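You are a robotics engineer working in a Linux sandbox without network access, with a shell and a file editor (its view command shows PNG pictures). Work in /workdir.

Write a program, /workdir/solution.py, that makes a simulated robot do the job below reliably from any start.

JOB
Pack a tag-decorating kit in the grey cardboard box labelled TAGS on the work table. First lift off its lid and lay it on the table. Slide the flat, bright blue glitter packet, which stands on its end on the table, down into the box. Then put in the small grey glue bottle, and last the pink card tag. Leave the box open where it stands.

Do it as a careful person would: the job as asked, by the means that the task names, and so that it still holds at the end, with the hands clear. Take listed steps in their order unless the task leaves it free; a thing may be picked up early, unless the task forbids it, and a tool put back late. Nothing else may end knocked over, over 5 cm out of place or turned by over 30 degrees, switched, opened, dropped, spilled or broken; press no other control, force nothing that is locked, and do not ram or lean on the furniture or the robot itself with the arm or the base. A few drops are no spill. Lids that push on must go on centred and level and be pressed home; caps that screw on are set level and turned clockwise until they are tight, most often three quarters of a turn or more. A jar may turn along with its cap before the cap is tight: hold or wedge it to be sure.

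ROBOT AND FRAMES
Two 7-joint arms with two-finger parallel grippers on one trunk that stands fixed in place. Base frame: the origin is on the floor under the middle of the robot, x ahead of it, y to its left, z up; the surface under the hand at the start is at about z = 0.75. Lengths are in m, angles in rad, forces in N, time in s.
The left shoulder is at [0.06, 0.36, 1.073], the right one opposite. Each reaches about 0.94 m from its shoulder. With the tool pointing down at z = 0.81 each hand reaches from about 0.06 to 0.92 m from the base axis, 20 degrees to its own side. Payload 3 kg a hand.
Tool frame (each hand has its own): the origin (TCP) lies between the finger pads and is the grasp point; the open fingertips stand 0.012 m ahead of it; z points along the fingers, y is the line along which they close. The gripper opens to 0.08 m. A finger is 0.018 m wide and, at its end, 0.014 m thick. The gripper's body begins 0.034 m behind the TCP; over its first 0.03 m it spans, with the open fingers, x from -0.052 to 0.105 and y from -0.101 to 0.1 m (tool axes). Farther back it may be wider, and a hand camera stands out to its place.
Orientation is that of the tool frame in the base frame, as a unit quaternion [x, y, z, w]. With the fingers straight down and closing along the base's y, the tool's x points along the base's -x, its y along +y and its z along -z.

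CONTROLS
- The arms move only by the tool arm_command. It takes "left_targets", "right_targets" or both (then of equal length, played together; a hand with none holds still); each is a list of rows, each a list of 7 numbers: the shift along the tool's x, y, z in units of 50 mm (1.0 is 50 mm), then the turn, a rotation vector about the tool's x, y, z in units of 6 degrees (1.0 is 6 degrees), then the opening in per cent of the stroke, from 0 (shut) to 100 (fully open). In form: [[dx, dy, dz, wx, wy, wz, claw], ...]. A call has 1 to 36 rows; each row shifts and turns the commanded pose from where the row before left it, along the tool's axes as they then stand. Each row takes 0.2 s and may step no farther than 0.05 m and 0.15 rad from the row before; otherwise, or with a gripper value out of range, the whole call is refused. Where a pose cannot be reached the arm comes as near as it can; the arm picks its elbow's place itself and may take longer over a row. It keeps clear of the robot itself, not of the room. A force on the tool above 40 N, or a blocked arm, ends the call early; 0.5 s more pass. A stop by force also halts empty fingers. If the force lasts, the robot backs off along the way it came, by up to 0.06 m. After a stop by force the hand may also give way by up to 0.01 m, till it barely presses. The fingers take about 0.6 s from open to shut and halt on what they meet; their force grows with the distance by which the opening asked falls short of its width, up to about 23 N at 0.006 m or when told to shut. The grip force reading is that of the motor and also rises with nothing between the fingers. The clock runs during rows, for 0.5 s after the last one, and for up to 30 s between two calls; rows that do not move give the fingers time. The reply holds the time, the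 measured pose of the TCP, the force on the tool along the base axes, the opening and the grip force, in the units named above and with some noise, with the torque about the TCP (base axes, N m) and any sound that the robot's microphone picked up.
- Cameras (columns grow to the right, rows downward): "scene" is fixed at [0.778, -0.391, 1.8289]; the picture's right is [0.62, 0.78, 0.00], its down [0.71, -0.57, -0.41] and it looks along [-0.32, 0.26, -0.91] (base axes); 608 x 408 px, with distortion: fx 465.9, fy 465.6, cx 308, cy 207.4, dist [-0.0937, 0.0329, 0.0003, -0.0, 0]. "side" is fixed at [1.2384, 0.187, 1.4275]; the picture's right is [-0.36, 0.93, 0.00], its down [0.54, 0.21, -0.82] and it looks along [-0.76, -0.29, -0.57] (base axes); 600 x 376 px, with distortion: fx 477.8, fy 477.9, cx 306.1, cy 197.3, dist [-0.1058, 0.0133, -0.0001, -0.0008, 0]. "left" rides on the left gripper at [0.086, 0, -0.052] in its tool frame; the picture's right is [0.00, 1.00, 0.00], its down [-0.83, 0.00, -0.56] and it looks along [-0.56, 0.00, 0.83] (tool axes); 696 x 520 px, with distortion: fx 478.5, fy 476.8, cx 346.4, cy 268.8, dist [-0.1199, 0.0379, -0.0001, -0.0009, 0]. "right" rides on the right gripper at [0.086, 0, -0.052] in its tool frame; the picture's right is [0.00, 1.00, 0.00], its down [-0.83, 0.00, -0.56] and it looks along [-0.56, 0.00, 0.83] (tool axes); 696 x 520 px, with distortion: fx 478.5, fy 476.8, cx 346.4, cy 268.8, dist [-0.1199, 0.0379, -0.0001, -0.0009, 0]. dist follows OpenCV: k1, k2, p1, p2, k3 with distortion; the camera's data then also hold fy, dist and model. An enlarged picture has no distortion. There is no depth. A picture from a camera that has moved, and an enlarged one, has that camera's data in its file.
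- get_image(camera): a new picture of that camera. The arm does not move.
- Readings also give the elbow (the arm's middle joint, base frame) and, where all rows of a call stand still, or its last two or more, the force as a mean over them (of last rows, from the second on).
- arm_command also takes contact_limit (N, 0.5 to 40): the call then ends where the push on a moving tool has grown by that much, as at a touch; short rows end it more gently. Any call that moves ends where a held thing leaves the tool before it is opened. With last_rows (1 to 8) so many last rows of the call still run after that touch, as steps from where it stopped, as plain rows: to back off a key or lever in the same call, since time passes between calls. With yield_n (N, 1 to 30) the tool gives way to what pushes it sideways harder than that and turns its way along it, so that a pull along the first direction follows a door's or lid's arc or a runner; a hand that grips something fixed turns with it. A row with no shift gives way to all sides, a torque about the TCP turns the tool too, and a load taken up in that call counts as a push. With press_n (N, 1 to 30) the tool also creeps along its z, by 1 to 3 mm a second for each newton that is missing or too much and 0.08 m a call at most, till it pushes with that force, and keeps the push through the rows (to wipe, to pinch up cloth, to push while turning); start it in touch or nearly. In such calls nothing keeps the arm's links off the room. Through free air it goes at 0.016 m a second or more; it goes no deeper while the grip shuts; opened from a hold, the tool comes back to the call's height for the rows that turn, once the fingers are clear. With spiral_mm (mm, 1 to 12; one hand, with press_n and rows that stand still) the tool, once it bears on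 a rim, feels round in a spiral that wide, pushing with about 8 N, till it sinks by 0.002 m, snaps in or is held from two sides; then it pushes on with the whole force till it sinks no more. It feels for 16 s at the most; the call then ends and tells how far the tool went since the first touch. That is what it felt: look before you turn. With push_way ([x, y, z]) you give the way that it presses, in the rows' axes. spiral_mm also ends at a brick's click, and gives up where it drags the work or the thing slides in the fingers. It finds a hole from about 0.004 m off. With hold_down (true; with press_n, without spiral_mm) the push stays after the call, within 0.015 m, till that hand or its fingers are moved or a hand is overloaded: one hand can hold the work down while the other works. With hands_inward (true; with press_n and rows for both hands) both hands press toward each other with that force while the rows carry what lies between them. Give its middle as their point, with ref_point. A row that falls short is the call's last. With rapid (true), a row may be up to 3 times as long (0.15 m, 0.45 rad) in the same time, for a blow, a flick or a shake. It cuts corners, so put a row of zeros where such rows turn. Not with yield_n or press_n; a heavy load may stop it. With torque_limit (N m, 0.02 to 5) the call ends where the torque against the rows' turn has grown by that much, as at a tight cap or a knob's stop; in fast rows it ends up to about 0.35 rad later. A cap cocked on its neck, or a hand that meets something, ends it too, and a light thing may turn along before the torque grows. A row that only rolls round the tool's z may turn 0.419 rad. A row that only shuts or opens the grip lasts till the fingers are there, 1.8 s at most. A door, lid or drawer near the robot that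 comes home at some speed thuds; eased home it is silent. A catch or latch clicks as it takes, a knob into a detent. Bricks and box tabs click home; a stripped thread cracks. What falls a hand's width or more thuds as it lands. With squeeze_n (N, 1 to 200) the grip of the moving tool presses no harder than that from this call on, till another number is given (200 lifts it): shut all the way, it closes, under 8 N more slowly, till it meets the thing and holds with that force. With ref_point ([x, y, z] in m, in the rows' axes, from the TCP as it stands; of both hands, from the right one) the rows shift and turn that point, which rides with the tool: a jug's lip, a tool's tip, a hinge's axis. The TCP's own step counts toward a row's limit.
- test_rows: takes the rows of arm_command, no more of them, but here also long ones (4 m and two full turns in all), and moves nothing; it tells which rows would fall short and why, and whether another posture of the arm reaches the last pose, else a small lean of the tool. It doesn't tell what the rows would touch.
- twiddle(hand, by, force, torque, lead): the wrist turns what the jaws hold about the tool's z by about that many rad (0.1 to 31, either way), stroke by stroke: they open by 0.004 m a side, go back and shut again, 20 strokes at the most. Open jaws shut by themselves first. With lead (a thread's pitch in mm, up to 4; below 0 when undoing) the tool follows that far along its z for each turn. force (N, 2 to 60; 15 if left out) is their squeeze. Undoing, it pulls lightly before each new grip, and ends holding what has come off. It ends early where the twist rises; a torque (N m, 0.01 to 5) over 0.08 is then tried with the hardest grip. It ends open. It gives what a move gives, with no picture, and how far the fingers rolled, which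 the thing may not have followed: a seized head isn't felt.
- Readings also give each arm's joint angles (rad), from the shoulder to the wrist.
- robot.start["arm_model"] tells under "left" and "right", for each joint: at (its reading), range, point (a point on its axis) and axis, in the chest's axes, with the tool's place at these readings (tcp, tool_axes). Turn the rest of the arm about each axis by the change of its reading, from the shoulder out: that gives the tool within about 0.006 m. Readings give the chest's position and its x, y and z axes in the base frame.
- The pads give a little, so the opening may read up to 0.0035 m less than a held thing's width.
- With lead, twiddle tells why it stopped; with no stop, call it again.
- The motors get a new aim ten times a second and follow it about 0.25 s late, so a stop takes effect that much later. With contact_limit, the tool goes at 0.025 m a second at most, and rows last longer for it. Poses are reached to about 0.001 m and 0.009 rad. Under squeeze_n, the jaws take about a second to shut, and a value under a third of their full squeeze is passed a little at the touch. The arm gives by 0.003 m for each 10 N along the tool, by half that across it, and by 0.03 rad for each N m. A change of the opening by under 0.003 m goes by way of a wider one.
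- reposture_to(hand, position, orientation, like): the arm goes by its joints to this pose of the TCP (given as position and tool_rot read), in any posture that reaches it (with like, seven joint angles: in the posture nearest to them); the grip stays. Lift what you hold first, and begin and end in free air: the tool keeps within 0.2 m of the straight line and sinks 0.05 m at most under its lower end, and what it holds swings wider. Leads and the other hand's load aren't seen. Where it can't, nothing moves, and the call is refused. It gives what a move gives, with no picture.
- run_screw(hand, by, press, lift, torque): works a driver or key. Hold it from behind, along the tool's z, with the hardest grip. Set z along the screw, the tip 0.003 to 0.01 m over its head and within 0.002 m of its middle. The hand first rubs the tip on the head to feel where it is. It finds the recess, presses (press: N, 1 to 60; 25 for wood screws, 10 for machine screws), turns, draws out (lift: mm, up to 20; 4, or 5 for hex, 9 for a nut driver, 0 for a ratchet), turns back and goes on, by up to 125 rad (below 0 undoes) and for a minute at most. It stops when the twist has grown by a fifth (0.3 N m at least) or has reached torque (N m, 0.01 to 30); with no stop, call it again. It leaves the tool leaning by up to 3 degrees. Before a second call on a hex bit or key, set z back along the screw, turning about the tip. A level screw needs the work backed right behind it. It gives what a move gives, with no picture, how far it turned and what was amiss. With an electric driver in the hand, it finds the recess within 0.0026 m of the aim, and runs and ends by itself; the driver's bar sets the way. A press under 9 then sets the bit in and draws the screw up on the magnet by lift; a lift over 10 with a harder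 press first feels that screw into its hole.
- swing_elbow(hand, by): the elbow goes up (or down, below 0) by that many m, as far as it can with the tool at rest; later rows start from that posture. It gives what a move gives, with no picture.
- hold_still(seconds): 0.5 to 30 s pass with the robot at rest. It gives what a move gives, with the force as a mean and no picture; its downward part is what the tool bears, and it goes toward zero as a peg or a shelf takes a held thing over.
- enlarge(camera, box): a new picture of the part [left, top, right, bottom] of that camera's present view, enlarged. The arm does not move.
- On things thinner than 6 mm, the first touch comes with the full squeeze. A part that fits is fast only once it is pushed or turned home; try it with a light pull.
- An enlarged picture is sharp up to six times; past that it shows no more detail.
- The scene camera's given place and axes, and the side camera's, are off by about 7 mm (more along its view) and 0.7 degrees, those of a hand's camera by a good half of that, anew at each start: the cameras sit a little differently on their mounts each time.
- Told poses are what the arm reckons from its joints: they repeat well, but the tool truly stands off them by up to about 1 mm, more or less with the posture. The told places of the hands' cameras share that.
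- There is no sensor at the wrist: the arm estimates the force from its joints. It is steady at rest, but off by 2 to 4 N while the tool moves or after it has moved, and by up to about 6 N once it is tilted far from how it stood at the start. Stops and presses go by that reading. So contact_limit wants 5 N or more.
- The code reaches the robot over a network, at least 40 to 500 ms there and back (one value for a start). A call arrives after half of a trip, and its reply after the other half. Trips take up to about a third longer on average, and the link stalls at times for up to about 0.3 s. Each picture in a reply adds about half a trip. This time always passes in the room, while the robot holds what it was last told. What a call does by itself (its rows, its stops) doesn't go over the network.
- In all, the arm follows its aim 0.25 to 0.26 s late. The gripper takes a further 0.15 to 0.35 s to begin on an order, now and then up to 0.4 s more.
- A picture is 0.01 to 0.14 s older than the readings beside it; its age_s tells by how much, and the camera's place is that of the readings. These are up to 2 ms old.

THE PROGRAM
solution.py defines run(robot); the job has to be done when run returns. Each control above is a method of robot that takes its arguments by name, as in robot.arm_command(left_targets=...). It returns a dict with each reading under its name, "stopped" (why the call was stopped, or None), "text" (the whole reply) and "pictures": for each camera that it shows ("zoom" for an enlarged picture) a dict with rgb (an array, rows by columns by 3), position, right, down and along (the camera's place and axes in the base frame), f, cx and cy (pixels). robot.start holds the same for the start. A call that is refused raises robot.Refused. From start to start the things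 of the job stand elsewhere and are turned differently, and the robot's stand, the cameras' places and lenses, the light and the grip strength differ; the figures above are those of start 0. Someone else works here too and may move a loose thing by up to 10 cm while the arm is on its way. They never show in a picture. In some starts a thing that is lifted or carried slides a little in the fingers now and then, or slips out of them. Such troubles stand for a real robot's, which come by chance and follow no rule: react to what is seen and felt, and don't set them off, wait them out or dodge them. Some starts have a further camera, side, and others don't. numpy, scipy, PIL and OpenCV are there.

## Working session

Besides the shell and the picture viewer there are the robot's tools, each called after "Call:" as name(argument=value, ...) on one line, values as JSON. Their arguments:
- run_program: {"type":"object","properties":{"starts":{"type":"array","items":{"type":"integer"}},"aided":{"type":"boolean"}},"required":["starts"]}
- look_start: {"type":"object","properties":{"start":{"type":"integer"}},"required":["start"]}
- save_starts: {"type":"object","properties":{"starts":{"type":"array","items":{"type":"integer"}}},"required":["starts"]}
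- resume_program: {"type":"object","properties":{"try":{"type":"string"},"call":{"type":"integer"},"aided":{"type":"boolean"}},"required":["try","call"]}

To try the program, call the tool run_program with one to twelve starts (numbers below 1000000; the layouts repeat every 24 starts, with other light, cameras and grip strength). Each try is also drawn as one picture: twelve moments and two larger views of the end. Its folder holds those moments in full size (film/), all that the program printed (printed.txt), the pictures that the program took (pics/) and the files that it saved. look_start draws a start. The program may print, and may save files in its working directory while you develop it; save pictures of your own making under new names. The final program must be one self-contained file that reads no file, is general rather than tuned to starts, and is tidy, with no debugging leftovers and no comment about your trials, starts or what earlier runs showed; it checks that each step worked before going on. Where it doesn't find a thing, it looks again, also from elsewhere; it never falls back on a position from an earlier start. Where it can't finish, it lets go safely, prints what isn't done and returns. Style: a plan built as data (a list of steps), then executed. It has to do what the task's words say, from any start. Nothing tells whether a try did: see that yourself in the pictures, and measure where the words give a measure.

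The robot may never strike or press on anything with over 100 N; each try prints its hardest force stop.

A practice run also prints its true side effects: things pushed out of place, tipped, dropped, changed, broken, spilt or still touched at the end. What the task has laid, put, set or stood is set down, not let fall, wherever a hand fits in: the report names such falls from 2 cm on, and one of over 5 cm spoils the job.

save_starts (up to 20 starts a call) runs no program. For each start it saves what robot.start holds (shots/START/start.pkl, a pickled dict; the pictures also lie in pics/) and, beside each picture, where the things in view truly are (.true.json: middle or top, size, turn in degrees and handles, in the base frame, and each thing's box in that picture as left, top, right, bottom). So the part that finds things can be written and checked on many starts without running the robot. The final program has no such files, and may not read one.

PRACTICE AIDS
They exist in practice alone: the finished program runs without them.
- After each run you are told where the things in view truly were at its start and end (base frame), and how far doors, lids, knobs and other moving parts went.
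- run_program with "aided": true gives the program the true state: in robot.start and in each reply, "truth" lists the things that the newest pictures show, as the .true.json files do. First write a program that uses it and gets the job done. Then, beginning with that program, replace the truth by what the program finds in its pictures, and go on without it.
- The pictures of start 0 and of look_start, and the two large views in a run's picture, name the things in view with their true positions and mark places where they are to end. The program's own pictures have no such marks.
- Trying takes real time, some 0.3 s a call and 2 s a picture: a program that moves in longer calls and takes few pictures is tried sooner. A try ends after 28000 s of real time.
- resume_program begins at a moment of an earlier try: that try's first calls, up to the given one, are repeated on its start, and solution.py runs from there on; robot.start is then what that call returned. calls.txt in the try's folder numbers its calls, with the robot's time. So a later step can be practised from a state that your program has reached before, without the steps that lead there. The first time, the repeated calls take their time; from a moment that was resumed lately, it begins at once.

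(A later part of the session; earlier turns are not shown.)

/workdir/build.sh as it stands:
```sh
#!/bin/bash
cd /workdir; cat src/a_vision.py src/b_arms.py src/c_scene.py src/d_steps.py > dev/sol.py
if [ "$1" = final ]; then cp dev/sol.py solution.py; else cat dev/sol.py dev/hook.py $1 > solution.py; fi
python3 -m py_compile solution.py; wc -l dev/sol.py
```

```bash
cd /workdir && sed -n 500,1013p src/d_steps.py
```

```text
    """Push a fallen thing away from what hems it in."""
    arms, scene = job.arms, job.scene

    def reachable(push):
        hand, start, shift = push
        return arms.can_follow({hand: arms.route(hand, start) + [shifted(start, shift)]})
    arms.park(*HANDS)
    hand, start, shift = cheapest(shoves(job, shape), f"the {shape.name} cannot be pushed free", reachable, tries=30)
    arms.claw[hand] = 0.0
    arms.travel(hand, start)
    arms.feel(hand, shift, limit=10)
    scene.poses[shape] = shifted(scene.poses[shape], place(arms.pose(hand)) - place(start))
    arms.move({hand: [shifted(arms.aim[hand], 0.08 * UP - 0.05 * shift)]}, step=0.01)
    arms.claw[hand] = STROKE
    scene.locate(shape)


def fetch(job, shape):
    """Pick the thing up; gives the hand that has it."""
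    arms, scene = job.arms, job.scene

    def leads_on(grasp):
        onward = min(stowing_cost(job, grasp.hand, grasp.load),
                     min((cost for cost, _ in rests(job, grasp.hand, grasp.load)), default=np.inf))
        arms.park(OTHER[grasp.hand])
        path = arms.route(grasp.hand, grasp.hover) + [grasp.pose, overhead(grasp.hand, grasp.pose)]
        return np.isfinite(onward) and arms.can_follow({grasp.hand: path})

    def choose(job):
        return cheapest(grasps(job, shape), f"the {shape.name} cannot be grasped where it is", leads_on, tries=24)

    for _ in range(5):
        grasp = attempt(job, choose)
        if grasp is None:
            shove(job, shape)
            continue
        hand, before = grasp.hand, scene.poses[shape]
        arms.claw[hand] = grasp.opening
        arms.travel(hand, grasp.hover)
        if not scene.follow([scene.snap(hand)], shape):
            scene.locate(shape)
        elif apart(before, scene.poses[shape]) < 0.005 and angle_between(before, scene.poses[shape]) < 5 * DEG:
            break
    else:
        raise Trouble(f"the {shape.name} keeps moving")
    grasp.pose = scene.poses[shape] @ inverse(before) @ grasp.pose
    arms.trim(hand, grasp.hover)
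    if arms.feel(hand, HOVER * grasp.pose[:3, 2], limit=8) > 0.005:
        raise Trouble(f"the fingers met something on their way to the {shape.name}")
    arms.grip(hand, 0)
    if abs(arms.opening(hand) + 0.0015 - grasp.load.width) > 0.005:
        let_go(job, hand, grasp.opening)
        raise Trouble(f"the fingers did not close on the {shape.name}")
    arms.load[hand] = grasp.load
    del scene.poses[shape]
    lift(job, hand)
    return hand


def lift(job, hand):
    """Raise the held thing, drawing it in from the table's edge as far as its neighbours allow."""
    arms, scene, load = job.arms, job.scene, job.arms.load[hand]
    start = shifted(arms.aim[hand], UP * 0.03)
    inward = max(0.14 - scene.table.inside(place(start)), 0) * heading(scene.table.inward)
    body = np.vstack([hand_points(load.width), apply(load.pose, shell(load.shape.half))])
    for share in (1, 0.5, 0):
        top = overhead(hand, shifted(start, share * inward))
        if all(scene.gap(apply(between(start, top, part), body)) > 0.02 for part in np.linspace(0.2, 1, 6)):
            break
    arms.move({hand: [start]}, step=0.01)
    arms.move({hand: [top]}, step=0.03)


def rests(job, hand, load):
    """Poses in which the held thing can be set on the table, with their costs."""
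    scene, table = job.scene, job.scene.table
    here, box = place(job.arms.aim[hand]), place(scene.poses.get(BOX, job.arms.aim[hand]))

    def spot_cost(spot):
        handy = min(sum(tightness(spare_reach(h, tool(at + 0.12 * UP, 0)), 0.02, 0.08) for at in (spot, box))
                    for h in HANDS)
        gap = min([shape.distance(pose, spot) for shape, pose in scene.obstacles(load.shape)])
        return (tightness(table.room(spot[None])[0], 0.05, 0.08) + tightness(gap, 0.06, 0.14) + min(handy, 3)
                + tightness(table.inside(spot), 0.06, 0.12) + tightness(spare_reach(hand, tool(spot, 0)), 0, 0.15)
                + np.linalg.norm(spot - here))

    spots = [table.spot(inside, across)
             for inside in np.arange(0.08, 0.3, 0.04) for across in np.arange(-0.56, 0.45, 0.04)]
    points = hand_points(min(load.width + 0.02, STROKE))
    for cost, spot in sorted(((spot_cost(spot), spot) for spot in spots), key=lambda pair: pair[0])[:20]:
        for turn in (turn for tip in TIPS[load.shape] for turn in turns(12, 2 * np.pi, vec(*tip, 0) * DEG)):
            rest = load.shape.resting(spot, turn)
            pose = rest @ inverse(load.pose)
            level = load.shape is TAG or abs(pose[2, 1]) < 0.1
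            if level and pose[2, 2] < -0.3 and np.isfinite(cost + strain(hand, pose)):
                body = apply(pose, points)
                room = (tightness(scene.gap(body, load.shape), 0.01, 0.06) + table.crowding(body)
                        + tightness(body[:, 2].min() - TABLE, 0.001, 0.01))
                lying = (abs(rest[2, 2]) < 0.1) * (8 + 2 * rest[0, 2])  # its top end had best point to the robot
                yield cost + strain(hand, pose) - pose[0, 2] + room + lying, rest


def set_down(job, hand):
    """Stand the held thing on a free spot of the table."""
    arms, scene = job.arms, job.scene
    load = arms.load[hand]

    def over(rest, height):
        return shifted(rest @ inverse(load.pose), UP * height)

    def there_and_back(rest):
        away = over(rest, 0) @ frame((0, 0, -RETREAT))
        return arms.can_follow({hand: arms.route(hand, over(rest, 0)) + [away, overhead(hand, away), parked(hand)]})
    arms.park(OTHER[hand])
    rest = cheapest(rests(job, hand, load), f"there is no place to set the {load.shape.name} down",
                    there_and_back, tries=40)
    arms.travel(hand, over(rest, 0.04))
    if load.shape is not TAG:
        see_load(job, hand, scene.snap(hand))
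        arms.move({hand: [over(rest, 0.015)]}, step=0.01, turn=0.06)
    arms.feel(hand, -UP * (arms.pose(hand)[2, 3] - over(rest, -0.004)[2, 3]), limit=5)
    let_go(job, hand, load.width + 0.02)
    scene.poses[load.shape] = rest


def pack(job, shape):
    job.scene.recall(BOX)
    for _ in range(4):
        job.scene.locate(shape)
        hand = fetch(job, shape)
        if np.isfinite(stowing_cost(job, hand, job.arms.load[hand])):
            return stow(job, hand)
        set_down(job, hand)
    raise Trouble(f"no grasp brings the {shape.name} to the box")


# ---------------------------------------------------------------- the tag
# It lies too flat to be gripped and would buckle between the jaws, so the fingertips slide it until one end
# juts over the table's edge, where it is pinched by its faces.

STAGING, BRINK = 0.066, 0.021  # the tag's middle from the edge: before the last stroke, and after it
PINCH_ROLL = 56 * DEG
PINCH_RISE = 0.0065  # so that the lower pad bears the tag before the upper one can tip it over the edge
TAG_RIM = shell((TAG.half[0], 0, TAG.half[2]), pitch=0.02)
SPREAD = 0.068


@dataclass(eq=False)
class Berth:
    """A place along the table's edge where a hand can pinch the tag, and how the tag has to be turned there."""
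    hand: str
    across: float
    skew: float


BERTHS = [Berth(hand, -SIDE[hand] * across, -SIDE[hand] * 24 * DEG * (across > 0.17))
          for hand in HANDS for across in np.arange(-0.1, 0.31, 0.05)]


@dataclass(eq=False)
class Stroke:
    hand: str
    press: np.ndarray
    opening: float
    shift: np.ndarray
    turn: float


def stroke_motion(middle, shift, turn, share):
    return shifted(about(middle, UP * turn * share), shift * share)


def tag_is_flat(scene):
    return scene.poses[TAG][2, 3] < TABLE + 0.003


def tag_axis(scene):
    """The bearing of the tag's length, away from the robot."""
    return scene.table.inward + wrap(bearing(scene.poses[TAG][:3, 2]) - scene.table.inward, np.pi)


class DragMap:
    """What it costs to slide the tag (by the metre) and to turn it (by the radian), for each bearing and place."""
    STRIDE, STEP = 4, 12 * DEG
    GRID, CELL = Table.GRID[::STRIDE, ::STRIDE], STRIDE * Table.CELL

    def __init__(self, scene):
        table, self.inward = scene.table, scene.table.inward
        to_box = BOX.distance(scene.poses[BOX], Table.GRID)
        room = np.min([table.to_clutter] + [shape.distance(at, Table.GRID) for shape, at in scene.obstacles(TAG)], 0)

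        def least(image, half, middle=0):
            """The image's least value under a rectangle that lies along the tag, for each bearing and place."""
            points = np.unique(shell((*half, 0), (0, middle, 0), pitch=max(half) / 1.9), axis=0)
            return np.array([table.lookup(image, self.GRID[:, :, None] + apply(frame(turn=UP * axis), points)).min(-1)
                             for axis in self.inward + np.arange(round(np.pi / self.STEP)) * self.STEP])

        def toll(gap, least, ample):
            return 6 * ramp(gap, ample, least) + 60 * ramp(gap, least, least - 0.008)
        headroom = np.minimum(to_box, table.to_objects)
        hand = np.minimum(least(headroom, (0.1, 0.035)),
                          np.maximum(*(least(headroom, (0.02, 0.08), side * 0.027) for side in (-1, 1))))
        rim = least(room, TAG.half[[2, 0]])
        self.slide = (1 + toll(rim, 0.012, 0.05) + toll(table.inside(self.GRID), 0.018, 0.05)
                      + toll(table.lookup(to_box, self.GRID), 0.056, 0.1))
        self.turn = 0.3 + 0.2 * (toll(hand, 0.016, 0.03) + toll(rim, 0.016, 0.025)
                                 + toll(least(table.inside(Table.GRID), (0.05, 0.01)), 0.008, 0.012))

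    def at(self, image, spots, axes):
        cells = np.moveaxis((spots - self.GRID[0, 0])[..., :2] / self.CELL, -1, 0)
        index = np.broadcast_arrays(np.mod(axes - self.inward, np.pi) / self.STEP, *np.atleast_1d(*cells))
        return map_coordinates(np.vstack([image, image[:1]]), index, order=1, mode="nearest")

    def costs_to(self, spot, axis):
        """The cost of the best way from each bearing and place to this one."""
        distance = np.linalg.norm((self.GRID - spot)[..., :2], axis=-1)
        cost = np.full_like(self.slide, 1e3)
        cost[round((axis - self.inward) / self.STEP) % len(cost)] = np.where(distance < 0.015, distance, 1e3)
        steps = [((0, *way), self.slide * self.CELL * np.hypot(*way))
                 for way in itertools.product((-1, 0, 1), repeat=2)]
        steps += [((way, 0, 0), self.turn * self.STEP) for way in (-1, 1)]
        for way, toll in steps * 120:
            cost = np.minimum(cost, np.roll(cost, way, (0, 1, 2)) + toll)
        return cost


@dataclass(eq=False)
class Course:
    """The berth that the tag is bound for, with what it costs to get there from anywhere."""
    berth: Berth
    tolls: DragMap
    remaining: np.ndarray


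@dataclass(eq=False)
class Pinch:
    """A hand's way down to the jutting end of the tag, with one finger passing behind that end."""
    hand: str
    way: np.ndarray  # from that end along the tag
    path: list


def pinch_of(hand, middle, way, side, depth=0.003):
    yaw, end = bearing(way) - side * np.pi / 2, middle - TAG.half[2] * way
    grip = tool(end, yaw, 0, -side * (PINCH_ROLL + np.arcsin(way[2]))) @ frame((0, side * PINCH_RISE, depth))
    entry = tool((*(end + 0.1 * heading(bearing(way)))[:2], TRAVEL), yaw)
    return Pinch(hand, way, [entry, shifted(grip, UP * 0.17), shifted(grip, UP * 0.06), grip])


def edge_pinch(hand, middle, axis):
    return pinch_of(hand, vec(*middle[:2], TABLE), heading(axis), SIDE[hand])


def rim_pinches(job):
    """Ways to take a tag that has come to lie across the box's rim, with their costs."""
    scene, tag = job.scene, job.scene.poses[TAG]
    for hand, end, side, depth in itertools.product(HANDS, (-1, 1), (-1, 1), (0.003, 0.007)):
        pinch = pinch_of(hand, place(tag), end * tag[:3, 2], side, depth)
        points = np.vstack([apply(pinch.path[-1], hand_points(opening)) for opening in (0.0, 0.032, STROKE)])
        room = tightness(scene.gap(points, TAG), 0.001, 0.01) + tightness(points[:, 2].min() - TABLE, 0.005, 0.02)
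        effort = max(strain(hand, pose) for pose in pinch.path) + stowing_cost(job, hand, pinched_tag())
        if abs(tag[2, 0]) < 0.3:
            yield room + effort - 100 * depth, pinch


def pinched_tag(reverse=False):
    return Load(TAG, frame((0, 0, TAG.half[2]), (0, np.pi * reverse, 0)), 0.001)


def can_pinch(job, pinch):
    job.arms.park(OTHER[pinch.hand])
    return job.arms.can_follow({pinch.hand: job.arms.route(pinch.hand, pinch.path[0]) + pinch.path[1:]})


def choose_course(job):
    scene, table, tolls = job.scene, job.scene.table, DragMap(job.scene)
    to_tag = tolls.costs_to(place(scene.poses[TAG]), tag_axis(scene))

    def pinch_at(berth):
        return edge_pinch(berth.hand, table.spot(BRINK, berth.across), table.inward + berth.skew)
    options = []
    for berth in BERTHS:
        way = np.linspace(table.spot(STAGING, berth.across), table.spot(BRINK, berth.across), 5)
        points = apply(pinch_at(berth).path[-1], hand_points(STROKE))
        room = tightness(scene.gap(way, TAG), 0.04, 0.11) + tightness(scene.gap(points, TAG), 0.01, 0.04)
        effort = 0.3 * stowing_cost(job, berth.hand, pinched_tag()) + abs(berth.across + 0.1 * SIDE[berth.hand])
        options.append((tolls.at(to_tag, way[0], table.inward + berth.skew)[0] + room + effort, berth))
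    berth = cheapest(options, "there is no free stretch of the table's edge",
                     lambda berth: can_pinch(job, pinch_at(berth)), tries=len(BERTHS))
    return Course(berth, tolls, tolls.costs_to(table.spot(STAGING, berth.across), table.inward + berth.skew))


def tag_moves(scene, course):
    """Shifts and turns of the tag, each with how much nearer to the berth it leads, the best first."""
    table, berth, tolls = scene.table, course.berth, course.tolls
    axis, shares = tag_axis(scene), np.linspace(0, 1, 8)
    skew = wrap(axis - table.inward - berth.skew, np.pi)
    middle, staging = vec(*place(scene.poses[TAG])[:2], TABLE), table.spot(STAGING, berth.across)
    shifts = [length * heading(way) for length in (0.015, 0.04, 0.08, 0.12) for way in np.arange(0, 360, 15) * DEG]
    shifts += [np.zeros(3)] + [staging - middle] * int(np.linalg.norm(staging - middle) < 0.14)
    swings = [0] + [turn for turn in (-skew, *vec(-60, -36, -12, 12, 36, 60) * DEG) if abs(turn) > 8 * DEG]
    moves = []
    for shift, turn in itertools.product(shifts, swings):
        remaining, slide, swing = (tolls.at(image, middle + shares[:, None] * shift, axis + shares * turn)
                                   for image in (course.remaining, tolls.slide, tolls.turn))
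        passage = slide.mean() * np.linalg.norm(shift) + swing.mean() * abs(turn)
        if turn or np.linalg.norm(shift) > 0.01:
            moves.append((remaining[0] - remaining[-1] - 0.4 * passage, shift, turn))
    aside = abs((middle - staging) @ heading(table.inward + np.pi / 2))
    if abs(skew) < 10 * DEG and aside < 0.025 and table.inside(middle) < 0.13 and tag_is_flat(scene):
        moves.append((np.inf, table.spot(BRINK, berth.across) - middle, 0))
    return sorted(moves, key=lambda move: -move[0])


def press_cost(scene, opening, poses):
    """How tight it is for a hand whose fingertips are on the tag in these poses."""
    underfoot = (TAG,) if tag_is_flat(scene) else (TAG, LID)
    swept = np.vstack([apply(pose, hand_points(opening)) for pose in poses])
    return tightness(scene.gap(swept, *underfoot), 0.004, 0.025) + scene.table.crowding(swept)


def tag_presses(scene):
    """The best ways for the fingertips to come down on the tag, as (cost, opening, tool pose)."""
    tag, axis = scene.poses[TAG], bearing(scene.poses[TAG][:3, 2])
    yaws = np.append(axis + np.arange(0, 360, 30) * DEG, bearing(scene.poses[BOX][:3, 0]) + np.arange(4) * np.pi / 2)
    presses = [(0, SPREAD, tool(place(tag) + FINGERTIP * UP, yaw)) for yaw in yaws[[3, 9]] if tag_is_flat(scene)]
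    for across, along, yaw in itertools.product((0, -0.018, 0.018), vec(0, -12, 12, -22, 22, -36, 36) / 1000, yaws):
        spot, outlying = apply(tag, (across, 0, along)), across or abs(along) > 0.03
        if scene.table.inside(spot) > 0.008:
            presses.append((0.1 + 5 * abs(along) + 20 * abs(across) + 0.1 * abs(np.sin(yaw - axis)),
                            0.0 if outlying else 0.016, tool(spot + FINGERTIP * UP, yaw)))
    costs = np.array([cost + press_cost(scene, opening, [pose]) for cost, opening, pose in presses])
    return [presses[index] for index in np.argsort(costs)[:80] if np.isfinite(costs[index])]


def strokes(job, presses, shift, turn):
    """Ways to make this move with the fingertips, with their costs. Only spread fingers can turn the tag."""
    scene, table, tag = job.scene, job.scene.table, job.scene.poses[TAG]
    motions = [stroke_motion(place(tag), shift, turn, share) for share in np.linspace(0, 1, 6)]
    rooms = [min(scene.gap(rim, TAG), table.room(rim).min()) for rim in (apply(m @ tag, TAG_RIM) for m in motions)]
    for cost, opening, press in presses if min(rooms) >= min(rooms[0] - 0.001, 0.008) else ():
        if turn and opening < SPREAD:
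            continue
        poses = [motion @ press for motion in motions]
        tips = apply(poses[-1], cuboid(vec(0.0105, opening / 2 + 0.015, 0)))
        cost += tightness(table.inside(tips).min(), 0.003, 0.015) + press_cost(scene, opening, poses)
        for hand in HANDS if np.isfinite(cost) else ():
            effort = max(strain(hand, pose) for pose in poses) + 0.2 * min(apart(job.arms.aim[hand], press), 0.5)
            if abs(stance(hand, poses[-1])[3] - stance(hand, press)[3] - turn) < 0.1:
                yield cost + 0.5 * effort, Stroke(hand, press, opening, shift, turn)


def next_stroke(job, course):
    """The stroke that gains most; the hand goes over clutter only if nothing else gains at all."""
    crowded, presses = [], tag_presses(job.scene)
    for gain, shift, turn in tag_moves(job.scene, course):
        if crowded and gain < 0.01:
            break
        cost, stroke = min(strokes(job, presses, shift, turn), key=lambda option: option[0], default=(np.inf, None))
        if cost < CROWDED:
            return stroke
        if np.isfinite(cost):
            crowded.append((-gain, stroke))
    return cheapest(crowded, "the tag cannot be slid from where it is")


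def drag(job, stroke):
    """Press the fingertips on the tag and make the stroke, unless the tag turns out to lie elsewhere."""
    arms, scene, hand = job.arms, job.scene, stroke.hand
    before = scene.poses[TAG]
    arms.claw[hand] = stroke.opening
    arms.travel(hand, shifted(stroke.press, UP * 0.025))
    if not scene.follow([scene.snap(hand)], TAG):
        return scene.locate(TAG)
    if apart(before, scene.poses[TAG]) > 0.005 or angle_between(before, scene.poses[TAG]) > 5 * DEG:
        return
    press = scene.poses[TAG] @ inverse(before) @ stroke.press
    arms.trim(hand, shifted(press, UP * 0.02), within=0.001)
    if not 0.001 < arms.feel(hand, -UP * 0.026, limit=5) < 0.014:
        raise Trouble("the fingertips did not come down on the tag")
    press[2, 3] = arms.pose(hand)[2, 3]
    count = int(max(np.linalg.norm(stroke.shift) / 0.0045, abs(stroke.turn) / 0.038)) + 2
    path = [stroke_motion(place(press), stroke.shift, stroke.turn, share) @ press
            for share in (0, 0, 0, *np.linspace(0, 1, count))]
    arms.send({hand: path}, step=0.006, turn=0.05, press_n=10)
    moved = arms.pose(hand) @ inverse(press) @ scene.poses[TAG]
    turned = bearing(moved[:3, 2]) - bearing(before[:3, 2])
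    scene.poses[TAG] = TAG.resting(place(moved), frame(turn=UP * turned) @ before)
    arms.move({hand: [shifted(arms.aim[hand], UP * height) for height in (0.004, 0.008, 0.1)]}, step=0.025)
    if not scene.follow([scene.snap(hand)], TAG):
        scene.locate(TAG)


def bring_to_jut(job):
    """Move the tag until one of its ends juts out free; gives the pinch that takes it there."""
    scene, table, course = job.scene, job.scene.table, None
    for _ in range(18):
        tag = scene.poses[TAG]
        if tag[2, 3] > TABLE + 0.04 or abs(tag[2, 1]) < np.cos(30 * DEG):
            with contextlib.suppress(Trouble):
                return cheapest(rim_pinches(job), "", lambda pinch: can_pinch(job, pinch))
            shove(job, TAG)
            continue
        course, axis = course or choose_course(job), tag_axis(scene)
        jutting = table.inside(place(tag)) < BRINK + 0.005 and abs(axis - table.inward) < 35 * DEG
        pinch = edge_pinch(course.berth.hand, place(tag), axis)
        if jutting and tag_is_flat(scene) and can_pinch(job, pinch):
            return pinch
        drag(job, next_stroke(job, course))
    raise Trouble("the tag does not get to the table's edge")


def take_tag(job, pinch):
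    """Take the jutting end of the tag between the pads and lift it."""
    arms, scene, hand = job.arms, job.scene, pinch.hand
    before, axis = scene.poses[TAG], bearing(pinch.way)
    entry, above, hover, grip = pinch.path
    arms.claw[hand] = STROKE
    arms.travel(hand, entry)
    arms.move({hand: [above, hover]}, step=0.03)
    if not scene.follow([scene.snap(hand)], TAG) or apart(before, scene.poses[TAG]) > 0.008:
        arms.move({hand: [above, entry]})
        raise Trouble("the tag is no longer where it was")
    arms.move({hand: [grip]}, contact_limit=12)
    arms.trim(hand, grip, within=0.001)
    arms.grip(hand, 0.032)
    arms.grip(hand, 0, squeeze_n=4)
    for height in (0.01, 0.025, 0.05, 0.09):  # the jaws close further as the tag swings into line with them
        arms.send({hand: [shifted(grip, height * (UP + (0.05 - pinch.way[2]) * heading(axis)))]}, step=0.005)
    arms.grip(hand, 0, squeeze_n=200)
    arms.load[hand] = pinched_tag(reverse=before[:3, 2] @ heading(axis) < 0)
    del scene.poses[TAG]
    arms.move({hand: [shifted(grip, 0.15 * UP + 0.08 * heading(axis)), entry]}, step=0.03, turn=0.1)


def show_tag(job, hand):
    """Let the other hand's camera measure how the tag hangs; the hand's own camera sees only its edge."""
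    arms, scene, other = job.arms, job.scene, OTHER[hand]
    x, y, _ = place(scene.poses[BOX])
    grip = tool((np.clip(x, scene.table.edge + 0.12, 0.6), np.clip(y, -0.25, 0.25), TRAVEL + 0.01), 0)
    arms.travel(hand, grip)
    for turn in (0, 25 * DEG):
        viewer = tool((0, 0, 0), -SIDE[other] * (np.pi / 2 - turn), -36 * DEG)
        viewer = shifted(viewer, apply(grip, (0, 0, 0.05)) - apply(viewer, CAMERA_AT + 0.34 * CAMERA_WAY))
        arms.travel(other, viewer, alone=False)
        view = scene.snap(other).without(apply(arms.pose(hand), body) for body in (PALM, *fingers(0, 0.003)))
        if see_load(job, hand, view):
            return
    arms.load[hand] = None
    raise Trouble("the tag is not in the fingers")


def pack_tag(job):
    job.scene.recall(BOX)
    job.scene.locate(TAG)
    pinch = bring_to_jut(job)
    take_tag(job, pinch)
    stow(job, pinch.hand)


# ---------------------------------------------------------------- the plan

@dataclass
class Step:
    title: str
    act: Callable
    check: Callable
    tries: int = 7


PLAN = [
    Step("find the things on the table", survey, surveyed, tries=3),
    Step("lay the lid on the table", lay_lid, lid_lies, tries=4),
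    Step("slide the glitter packet into the box", lambda job: pack(job, PACKET), lambda job: in_box(job, PACKET)),
    Step("put the glue bottle into the box", lambda job: pack(job, BOTTLE), lambda job: in_box(job, BOTTLE)),
    Step("put the card tag into the box", pack_tag, lambda job: in_box(job, TAG)),
]


def free_hands(job):
    """Set down whatever is still held, and raise both hands clear of the things."""
    arms = job.arms
    for hand in HANDS:
        load = arms.load[hand]
        if load and (load.shape is TAG or arms.opening(hand) > 0.004):
            set_down(job, hand)
        arms.load[hand] = None
    for hand in HANDS:
        if arms.aim[hand][2, 3] < GUARDED or hand in arms.stuck:
            arms.send({hand: [overhead(hand, arms.aim[hand])]}, step=0.02)
        if hand in arms.stuck:
            arms.unwind(hand)
        arms.claw[hand] = STROKE
    return True


def carry_out(job, step):
    for _ in range(step.tries):
        attempt(job, step.act)
        if not any(attempt(job, free_hands) for _ in range(3)):
            break
        if attempt(job, step.check):
            return True
    return False


def run(robot):
    job = Job(robot)
    for index, step in enumerate(PLAN):
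        if not carry_out(job, step):
            print("Not done:", "; ".join(left.title for left in PLAN[index:]))
            break
        print("Done:", step.title)
    attempt(job, lambda job: job.arms.park(*HANDS))
```

```bash
cd /workdir && ./build.sh && time python3 dev/all24.py > /tmp/new24.txt 2>&1; paste <(cut -c1-90 /tmp/old24.txt) <(cut -c1-90 /tmp/new24.txt) | head -40; cat dev/hook.py; cat dev/state.py dev/tagdrop.py dev/t_x.py
```

```text
1907 dev/sol.py
 0 pick 0.6 goal [481. 280.] 60 cost 0.2 crowd [0. 0.] berth r 0.05: ls lT ls cpu 0.7	 0 pick 0.6 goal [481. 280.] 60 cost 0.2 crowd [0. 0.] berth r 0.05: rs lT ls ls cpu 1.5
 1 pick 0.6 goal [528.  78.] 135 cost 1.7 crowd [0. 0.] berth r 0.30: lT ls cpu 0.4	 1 pick 0.6 goal [528.  78.] 135 cost 1.7 crowd [0. 0.] berth r 0.30: lT ls cpu 0.7
 2 pick 0.6 goal [530. 260.] 60 cost 0.6 crowd [0. 0.] berth r 0.05: lT ls cpu 0.4	 2 pick 0.6 goal [530. 260.] 60 cost 0.6 crowd [0. 0.] berth l -0.10: ls rs rT rs rs cpu 1
 3 pick 0.8 goal [631. 277.] 75 cost 0.6 crowd [0.6 0. ] berth r 0.10: ls ls cpu 0.5	 3 pick 0.8 goal [631. 277.] 75 cost 0.6 crowd [0.6 0. ] berth r 0.10: ls ls cpu 0.8
 4 pick 1.4 goal [531. 318.] 90 cost 0.6 crowd [0. 0.] berth r 0.10: lT ls cpu 0.4	 4 pick 1.4 goal [531. 318.] 90 cost 0.6 crowd [0. 0.] berth r 0.10: lT ls cpu 0.7
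 5 pick 1.1 goal [550. 340.] 45 cost 1.8 crowd [0. 0.] berth r 0.10: rT rs rs cpu 0.7	 5 pick 1.1 goal [550. 340.] 45 cost 1.8 crowd [0. 0.] berth r 0.15: rT ls cpu 0.7
 6 pick 1.0 goal [631. 220.] 75 cost 0.9 crowd [0. 0.] berth r 0.10: ls lT ls cpu 0.7	 6 pick 1.0 goal [631. 220.] 75 cost 0.9 crowd [0. 0.] berth r 0.10: ls lT ls cpu 1.1
 7 pick 0.6 goal [ 720. -120.] 90 cost 10.8 crowd [4. 0.] berth r 0.10: lT ls ls cpu 0.7	 7 pick 0.6 goal [ 720. -120.] 90 cost 10.8 crowd [4. 0.] berth r 0.10: lT ls ls cpu 1.1
 8 pick 0.6 goal [ 578. -303.] 105 cost 0.0 crowd [0. 0.] berth r 0.15: lT ls cpu 0.4	 8 pick 0.6 goal [ 578. -303.] 105 cost 0.0 crowd [0. 0.] berth r 0.20: lT ls cpu 0.7
 9 pick 1.1 goal [538. 222.] 75 cost 0.1 crowd [0. 0.] berth r 0.05: rT rs cpu 0.4	 9 pick 1.1 goal [538. 222.] 75 cost 0.1 crowd [0. 0.] berth r 0.05: rs rT rs cpu 1.2
10 pick 0.9 goal [521. 300.] 60 cost 0.6 crowd [0.5 0. ] berth r 0.10: lT ls cpu 0.4	10 pick 0.9 goal [521. 300.] 60 cost 0.6 crowd [0.5 0. ] berth r 0.10: lT ls cpu 0.7
11 pick 1.4 goal [529. -60.] 150 cost 0.3 crowd [0. 0.] berth r 0.15: lT ls cpu 0.4	11 pick 1.4 goal [529. -60.] 150 cost 0.3 crowd [0. 0.] berth r 0.15: lT ls cpu 0.7
12 pick 1.2 goal [590. 280.] 75 cost 0.4 crowd [0.2 0. ] berth r 0.05: lT ls cpu 0.4	12 pick 1.2 goal [590. 280.] 75 cost 0.4 crowd [0.2 0. ] berth r 0.00: ls lT ls cpu 1.1
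13 pick 1.7 goal [554. -38.] 90 cost 0.2 crowd [0. 0.] berth r 0.15: lT! ls ls cpu 0.7	13 pick 1.7 goal [554. -38.] 90 cost 0.2 crowd [0. 0.] berth r 0.20: lT! lT ls cpu 0.9
14 pick 1.1 goal [ 510. -360.] 150 cost 6.1 crowd [0. 2.] berth r 0.15: rT rs cpu 0.4	14 pick 1.1 goal [ 510. -360.] 150 cost 6.1 crowd [0. 2.] berth r 0.20: rs rs cpu 0.8
15 pick 0.6 goal [557. 240.] 90 cost 0.2 crowd [0. 0.] berth r 0.10: rT rs rs cpu 0.7	15 pick 0.6 goal [557. 240.] 90 cost 0.2 crowd [0. 0.] berth r 0.10: rT rs rs cpu 1.1
16 pick 0.6 goal [509. 360.] 60 cost 1.1 crowd [0. 0.] berth r 0.10: lT ls rs ls cpu 1.0	16 pick 0.6 goal [509. 360.] 60 cost 1.1 crowd [0. 0.] berth r 0.10: ls lT rs ls cpu 1.5
17 pick 0.9 goal [610. 137.] 90 cost 0.3 crowd [0. 0.] berth r 0.30: ls lT ls cpu 0.7	17 pick 0.9 goal [610. 137.] 90 cost 0.3 crowd [0. 0.] berth r 0.30: ls lT ls cpu 1.1
18 pick 0.6 goal [531. 300.] 60 cost 0.5 crowd [0. 0.] berth r 0.00: rs cpu 0.2	18 pick 0.6 goal [531. 300.] 60 cost 0.5 crowd [0. 0.] berth r 0.00: rs cpu 0.4
19 pick 1.1 goal [580. 320.] 75 cost 0.6 crowd [0. 0.] berth r 0.30: ls ls cpu 0.5	19 pick 1.1 goal [580. 320.] 75 cost 0.6 crowd [0. 0.] berth r 0.30: ls ls cpu 0.8
20 pick 0.6 goal [520. 280.] 90 cost 0.0 crowd [0. 0.] berth r 0.10: lT ls cpu 0.4	20 pick 0.6 goal [520. 280.] 90 cost 0.0 crowd [0. 0.] berth r 0.10: rT rs cpu 0.7
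21 pick 0.6 goal [530. 320.] 30 cost 5.8 crowd [1.7 0. ] berth r 0.10: ls rs ls cpu 0.8	21 pick 0.6 goal [530. 320.] 30 cost 5.8 crowd [1.7 0. ] berth r 0.10: ls ls cpu 0.7
22 pick 1.4 goal [598. 123.] 135 cost 0.3 crowd [0. 0.] berth r 0.30: ls lT ls cpu 0.8	22 pick 1.4 goal [598. 123.] 135 cost 0.3 crowd [0. 0.] berth r 0.30: ls lT ls cpu 1.1
23 pick 0.6 goal [529. 240.] 105 cost 0.1 crowd [0. 0.] berth r 0.05: ls cpu 0.2	23 pick 0.6 goal [529. 240.] 105 cost 0.1 crowd [0. 0.] berth r 0.05: ls cpu 0.4


# ======== development hook (not part of the final program)
import time as _time, pickle as _pickle, traceback as _tb
np.set_printoptions(precision=3, suppress=True, linewidth=200)
_J = {}
_LOG = open('log.txt', 'w')
def _say(*a):
    j = _J.get('job'); print(f"[{j.arms.reading['time'] if j else 0:6.1f} c{_J.get('n',0)}]", *a, file=_LOG, flush=True)
def _fmt(p): return f"{place(p)*1000 if True else 0}".replace('\n','') + f" x{np.degrees(bearing(p[:3,0])):.1f} z{p[:3,2].round(2)}"
_NAMES = {'shut box':'grey tag box lid','box':'grey tag box','lid':'grey tag box lid','glitter packet':'blue glitter pack','glue bottle':'small glue bottle','card tag':'pink card tag'}
def _true(shape):
    t = _J.get('truth', {}).get(_NAMES[shape.name]); return '' if not t else f"TRUE {np.array(t['centre'])*1000} {t['yaw']} tilt {t.get('tilt')}"
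class _Robot:
    def __init__(s, r): s.r = r; s.start = r.start; s.Refused = r.Refused
    def __getattr__(s, name):
        def call(**k):
            out = getattr(s.r, name)(**k); _J['n'] = _J.get('n', 0) + 1
            for t in out.get('truth') or []: _J.setdefault('truth', {})[t['name']] = t
            if name == 'test_rows' and 'fall short' in out['text']: _say('   test:', out['text'][:260].replace('\n', ' '))
            if name == 'reposture_to': _say('   REPOSTURE', k['hand'], out[k['hand'] + '_joint angles'], out['stopped'])
            if name == 'arm_command':
                for w in ('thud', 'click', 'crack', 'sound'):
                    if w in out['text']: _say('   SOUND', out['text'][max(0, out['text'].index(w)-60):][:160].replace('\n', ' ')); break
            return out
        return call
_send = Arms.send
def _send2(self, paths, step=0.04, turn=0.14, **o):
    r = _send(self, paths, step, turn, **o); o.pop('braced', 0)
    for h, p in paths.items():
        s = stance(h, self.pose(h))
        _say(f"  {h[0]} {(s[:3]*1000).round(1)} {np.degrees(s[3:]).round(1)} err {((place(self.pose(h))-place(p[-1]))*1000).round(1)} {np.degrees(angle_between(self.pose(h),p[-1])):.1f} F {self.force(h)} op {self.opening(h)} q{np.array(self.reading[h + '_joint angles'])[[0, 2, 4]].round(1)}", o or '', (r or '')[:100].replace('the force on the tool changed by as much as was asked', 'touch').split('; the comm')[0], self.reading[h + '_wrist_torque'] if r else '')
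    return r
Arms.send = _send2
_fit = fit
def fit(views, shape, pose, *a, **k):
    s = _fit(views, shape, pose, *a, **k); _J['last'] = s; return s
_follow = Scene.follow
def _follow2(self, views, shape, guess=None):
    g = self.poses[shape] if guess is None else guess
    ok = _follow(self, views, shape, guess); p = self.poses[shape] if ok else g
    vs = [self.unblocked(v, shape, p) for v in views]; s = _fit(vs, shape, p, reaches=(3,))
    _say(f"follow {shape.name} {ok} m{s.match:.2f} s{s.seen:.2f} {(place(p)*1000).round(1)} x{np.degrees(bearing(p[:3,0])):.1f} up{p[2,2]:.1f}{' ASKEW %.0f' % np.degrees(np.arccos(abs(p[2,1]))) if shape.askew(p) else ''} moved {apart(p,g)*1000:.1f}", _true(shape))
    if not ok or s.match < 0.8: _draw(vs[0], shape, p, 'weak')
    return ok
Scene.follow = _follow2
_cal = Scene.calibrate
def _cal2(self, hand, shape, guess):
    ok = _cal(self, hand, shape, guess); s = _J['last']; _say(f"calibrate {hand} {shape.name} {ok} m{s.match:.2f} s{s.seen:.2f} {(place(s.pose)*1000).round(1)}", _true(shape)); return ok
Scene.calibrate = _cal2
def _draw(v, sh, pose, tag):
    im = np.ascontiguousarray((v.rgb[:, :, ::-1] * (0.6 + 0.4 * v.open[..., None])).astype('u1'))
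    p, m, n, f, fr = edges(v, sh, pose, 3 * v.doubt(sh, pose))
    for a, b, c in zip(v.project(apply(pose, p)), f, fr):
        if c: cv2.circle(im, tuple(int(x) for x in a.round()), 1, (0, 255, 0) if b else (0, 0, 255), -1)
    cv2.imwrite(f"dbg_{_J['n']:03d}_{tag}_{sh.name.split()[-1]}.jpg", im)
_see = see_load
def see_load(job, hand, view):
    ok = _see(job, hand, view); l = job.arms.load[hand]; w = job.arms.pose(hand) @ l.pose; s = _fit([view], l.shape, w, SWIVELLED*1e-3, reaches=(3,))
    _say(f"load {l.shape.name} {ok} m{s.match:.2f} s{s.seen:.2f} in hand {(place(l.pose)*1000).round(1)} lean {np.degrees(np.arcsin(l.pose[:2,2])).round(1)} world {(place(w)*1000).round(1)}", _true(l.shape))
    _draw(view, l.shape, w, 'load'); return ok
_shown = shown_inside
def shown_inside(view, shape, mouth):
    c = view.colour("pale" if shape is BOTTLE else shape.colour); ok = _shown(view, shape, mouth)
    _say('inside', shape.name, ok, int(((c > 0.5) & mouth).sum()), _true(shape), _true(BOX))
    np.savez_compressed(f"in_{_J['n']:03d}_{shape.name.split()[-1]}.npz", rgb=view.rgb.astype('u1'), mouth=mouth, cast=view.camera.cast); return ok
def _wrap(name, show=lambda r: ''):
    f = globals()[name]
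    def g(*a, **k):
        t = _time.process_time(); _say('>', name)
        try: r = f(*a, **k)
        except Trouble as e: _say('! Trouble in', name, str(e)[:200]); raise
        _say('<', name, show(r), f'cpu {_time.process_time()-t:.1f}'); return r
    globals()[name] = g
_h = lambda h: np.append((h[:3]*1000).round(), [np.degrees(h[3]).round(), h[4]*1000, *np.degrees(h[5:])])
_wrap('straddle_lid', lambda r: (_h(r[0]), _h(r[1]))); _wrap('lid_place', _h); _wrap('clamp_lid', str)
_wrap('fetch', str); _wrap('choose_course', lambda c: (c.berth.hand, round(float(c.berth.across), 2)))
_wrap('bring_to_jut', lambda p: (p.hand, p.way.round(2)))
for _n in ('shove', 'set_down', 'stow', 'take_tag', 'show_tag'): _wrap(_n)
_wrap('next_stroke', lambda s: f"{s.hand} op {s.opening} shift {(s.shift*1000).round()} turn {np.degrees(s.turn):.0f}")
_attempt = attempt
def attempt(job, action):
    _J['job'] = job
    def act(job):
        try: return action(job)
        except Exception as e: _say('TROUBLE', str(e)[:300] if isinstance(e, Trouble) else _tb.format_exc()); raise
    r = _attempt(job, act)
    if action is survey and job.scene.table: _say('edge', job.scene.table.edge, np.degrees(job.scene.table.inward), [(c.mount*1000).round(1) for c in job.scene.cameras.values()]); cv2.imwrite('room.jpg', np.uint8(np.clip(np.vstack([job.scene.table.to_clutter, job.scene.table.to_objects])*2500, 0, 255)))
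    return r
_run = run
def run(robot):
    import io, contextlib
    buf = io.StringIO(); t = _time.time()
    try:
        with contextlib.redirect_stdout(buf): _run(_Robot(robot))
    except Exception: _say(_tb.format_exc()); print(_tb.format_exc()[-700:])
    lines = buf.getvalue().splitlines()
    print(sum(l.startswith('Done') for l in lines), 'done;', ' | '.join(l[:110] for l in lines if not l.startswith('Done')), f"calls {_J['n']} sim {_J['job'].arms.reading['time']} real {_time.time()-t:.0f} MB {__import__('resource').getrusage(0).ru_maxrss//1024}")

# saved states (development only)
import re as _re
_SH = {s.name: s for s in (SHUT_BOX, BOX, LID, PACKET, BOTTLE, TAG)}
def save_state(job, name=None):
    a, s = job.arms, job.scene
    d = dict(poses={k.name: v for k, v in s.poses.items()}, packed={k.name: v for k, v in job.packed.items()}, released=[k.name for k in job.released],
             cams={h: (c.mount, c.cast) for h, c in s.cameras.items()}, aim=a.aim, claw=a.claw,
             load={h: l and (l.shape.name, l.pose, l.width) for h, l in a.load.items()}, table={k: (v.astype('f4') if isinstance(v, np.ndarray) else v) for k, v in s.table.__dict__.items()})
    _pickle.dump(d, open(name or f"state_{_J['n']:03d}.pkl", 'wb')); _say('STATE saved')
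def load_state(robot, path):
    job = Job(_Robot(robot)); _J['job'] = job; d = _pickle.load(open('/workdir/runs/' + path, 'rb')); a, s = job.arms, job.scene
    s.poses = {_SH[k]: v for k, v in d['poses'].items()}; job.packed = {_SH[k]: v for k, v in d['packed'].items()}; job.released = {_SH[k] for k in d['released']}
    for h, (m, c) in d['cams'].items(): s.cameras[h].mount, s.cameras[h].cast = m, c
    a.aim, a.claw = d['aim'], d['claw']; a.load = {h: l and Load(_SH[l[0]], l[1], l[2]) for h, l in d['load'].items()}
    s.table = Table.__new__(Table); s.table.__dict__.update(d['table']); return job
def rebuild(robot, run, inside=(PACKET, BOTTLE), known=(TAG,)):
    job = Job(_Robot(robot)); _J['job'] = job; s = job.scene
    for h in HANDS: job.arms.send({h: [overhead(h, job.arms.aim[h])]})
    job.arms.park(*HANDS)
    l = [l for l in open(f'/workdir/runs/{run}/log.txt') if '] edge ' in l][0]
    for h, m in zip(HANDS, _re.findall(r'array\(\[(.*?)\]\)', l)): s.cameras[h].mount = np.array(m.split(','), float) / 1000
    views = s.sweep(SWEEPS[0]) + s.sweep(SWEEPS[1])
    for c in s.cameras.values(): learn_cast(c, [v for v in views if v.camera is c])
    def tp(shape, tip=(0, 0, 0)):
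        t = _J['truth'][_NAMES[shape.name]]; return frame(t['centre'], frame(turn=UP * t['yaw'] * DEG)[:3, :3] @ frame(turn=tip)[:3, :3])
    s.poses = {BOX: tp(BOX), LID: tp(LID)}; s.poses[BOX][2, 3] = TABLE + BOX.half[2]
    for sh in inside: job.packed[sh] = inverse(s.poses[BOX]) @ tp(sh); job.released.add(sh)
    bodies = [apply(p, cuboid(sh.half + 0.008)) for sh, p in s.obstacles()] + [apply(frame(place(tp(sh))), cuboid(vec(0.06, 0.06, 0.045))) for sh in (BOTTLE, TAG)]
    s.table = Table(views, bodies); s.views.clear()
    _say('edge', s.table.edge, np.degrees(s.table.inward), [(c.mount*1000).round(1) for c in s.cameras.values()])
    for sh in (BOX, LID): s.inspect(sh, s.poses[sh])
    for sh in known: s.locate(sh, views)
    return job

def drop_tag(job, hand, kind, rng):
    arms, scene = job.arms, job.scene; box, lid = scene.poses[BOX], scene.poses[LID]
    for _ in range(200):
        if kind == 'rim':
            s = rng.choice([-1, 1]); way = bearing(s * box[:3, 1]) + rng.uniform(-.5, .5)
            foot = apply(box, (job.packed[PACKET][0, 3], -s * rng.uniform(0.0, 0.025), 0)); foot[2] = 0.872; lean = 32
        elif kind == 'wall':
            k = rng.integers(4); n = box[:3, :3] @ heading(k * np.pi / 2); t = np.cross(UP, n)
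            foot = place(box) + n * (BOX.half[k % 2] + rng.uniform(.025, .085)) + t * rng.uniform(-1, 1) * BOX.half[1 - k % 2] * .7; foot[2] = 0.80
            way = bearing(-n) + rng.uniform(-.4, .4); lean = 12
        elif kind == 'lid':
            way = rng.uniform(0, 7); foot = place(lid) - 0.05 * heading(way) + rng.uniform(-.02, .02, 3); foot[2] = 0.79; lean = 25
        elif kind == 'lidedge':
            k = rng.integers(4); n = lid[:3, :3] @ heading(k * np.pi / 2)
            foot = place(lid) + n * (LID.half[k % 2] + rng.uniform(.03, .08)); foot[2] = 0.77; way = bearing(-n) + rng.uniform(-.4, .4); lean = 20
        elif kind == 'near':
            k = rng.integers(4); n = box[:3, :3] @ heading(k * np.pi / 2); t = np.cross(UP, n) * rng.choice([-1, 1])
            foot = place(box) + n * (BOX.half[k % 2] + rng.uniform(.031, .045)) - t * rng.uniform(0.02, .08); foot[2] = 0.82; way = bearing(t); lean = 15
        opts = []
        for s in (-1, 1):
            p = tool((0, 0, 0), way + s * np.pi / 2, 0, 0)
            p = frame(turn=np.cross(UP, heading(way)) * lean * DEG) @ p
            p = shifted(p, foot - apply(p, (0, 0, 0.1))); opts.append((strain(hand, p), p))
        c, p = min(opts, key=lambda o: o[0])
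        if c < 1.8 and scene.table.inside(foot) > .03 and scene.table.room(foot[None])[0] > .03: break
    else:
        _say('NO DROP', kind); return False
    arms.travel(hand, p); arms.load[hand] = None; arms.grip(hand, 0.03); arms.shift(hand, 0.1 * UP, step=0.02)
    scene.snap(hand); _say('FORCED DROP', kind, _true(TAG)); print('drop', kind, _true(TAG)); return True
def drop_loop(job, hand, kinds, seed):
    rng = np.random.default_rng(seed)
    def again(job):
        job.scene.locate(TAG); p = bring_to_jut(job); take_tag(job, p); show_tag(job, p.hand); return p.hand
    for kind in kinds:
        if not drop_tag(job, hand, kind, rng): continue
        for n in range(3):
            hand = attempt(job, again)
            if hand: break
            attempt(job, free_hands)
        print('  recovered' if hand else '  LOST', n, _J['n'], _true(TAG), 'lid', _true(LID))
        if not hand: return
    return hand

def run(robot):
    job = load_state(robot, '035_start160/state_074.pkl')
    drop_loop(job, 'right', ['rim', 'wall', 'rim', 'wall'], 1)
real	1m42.978s
user	1m42.764s
sys	0m0.376s
```

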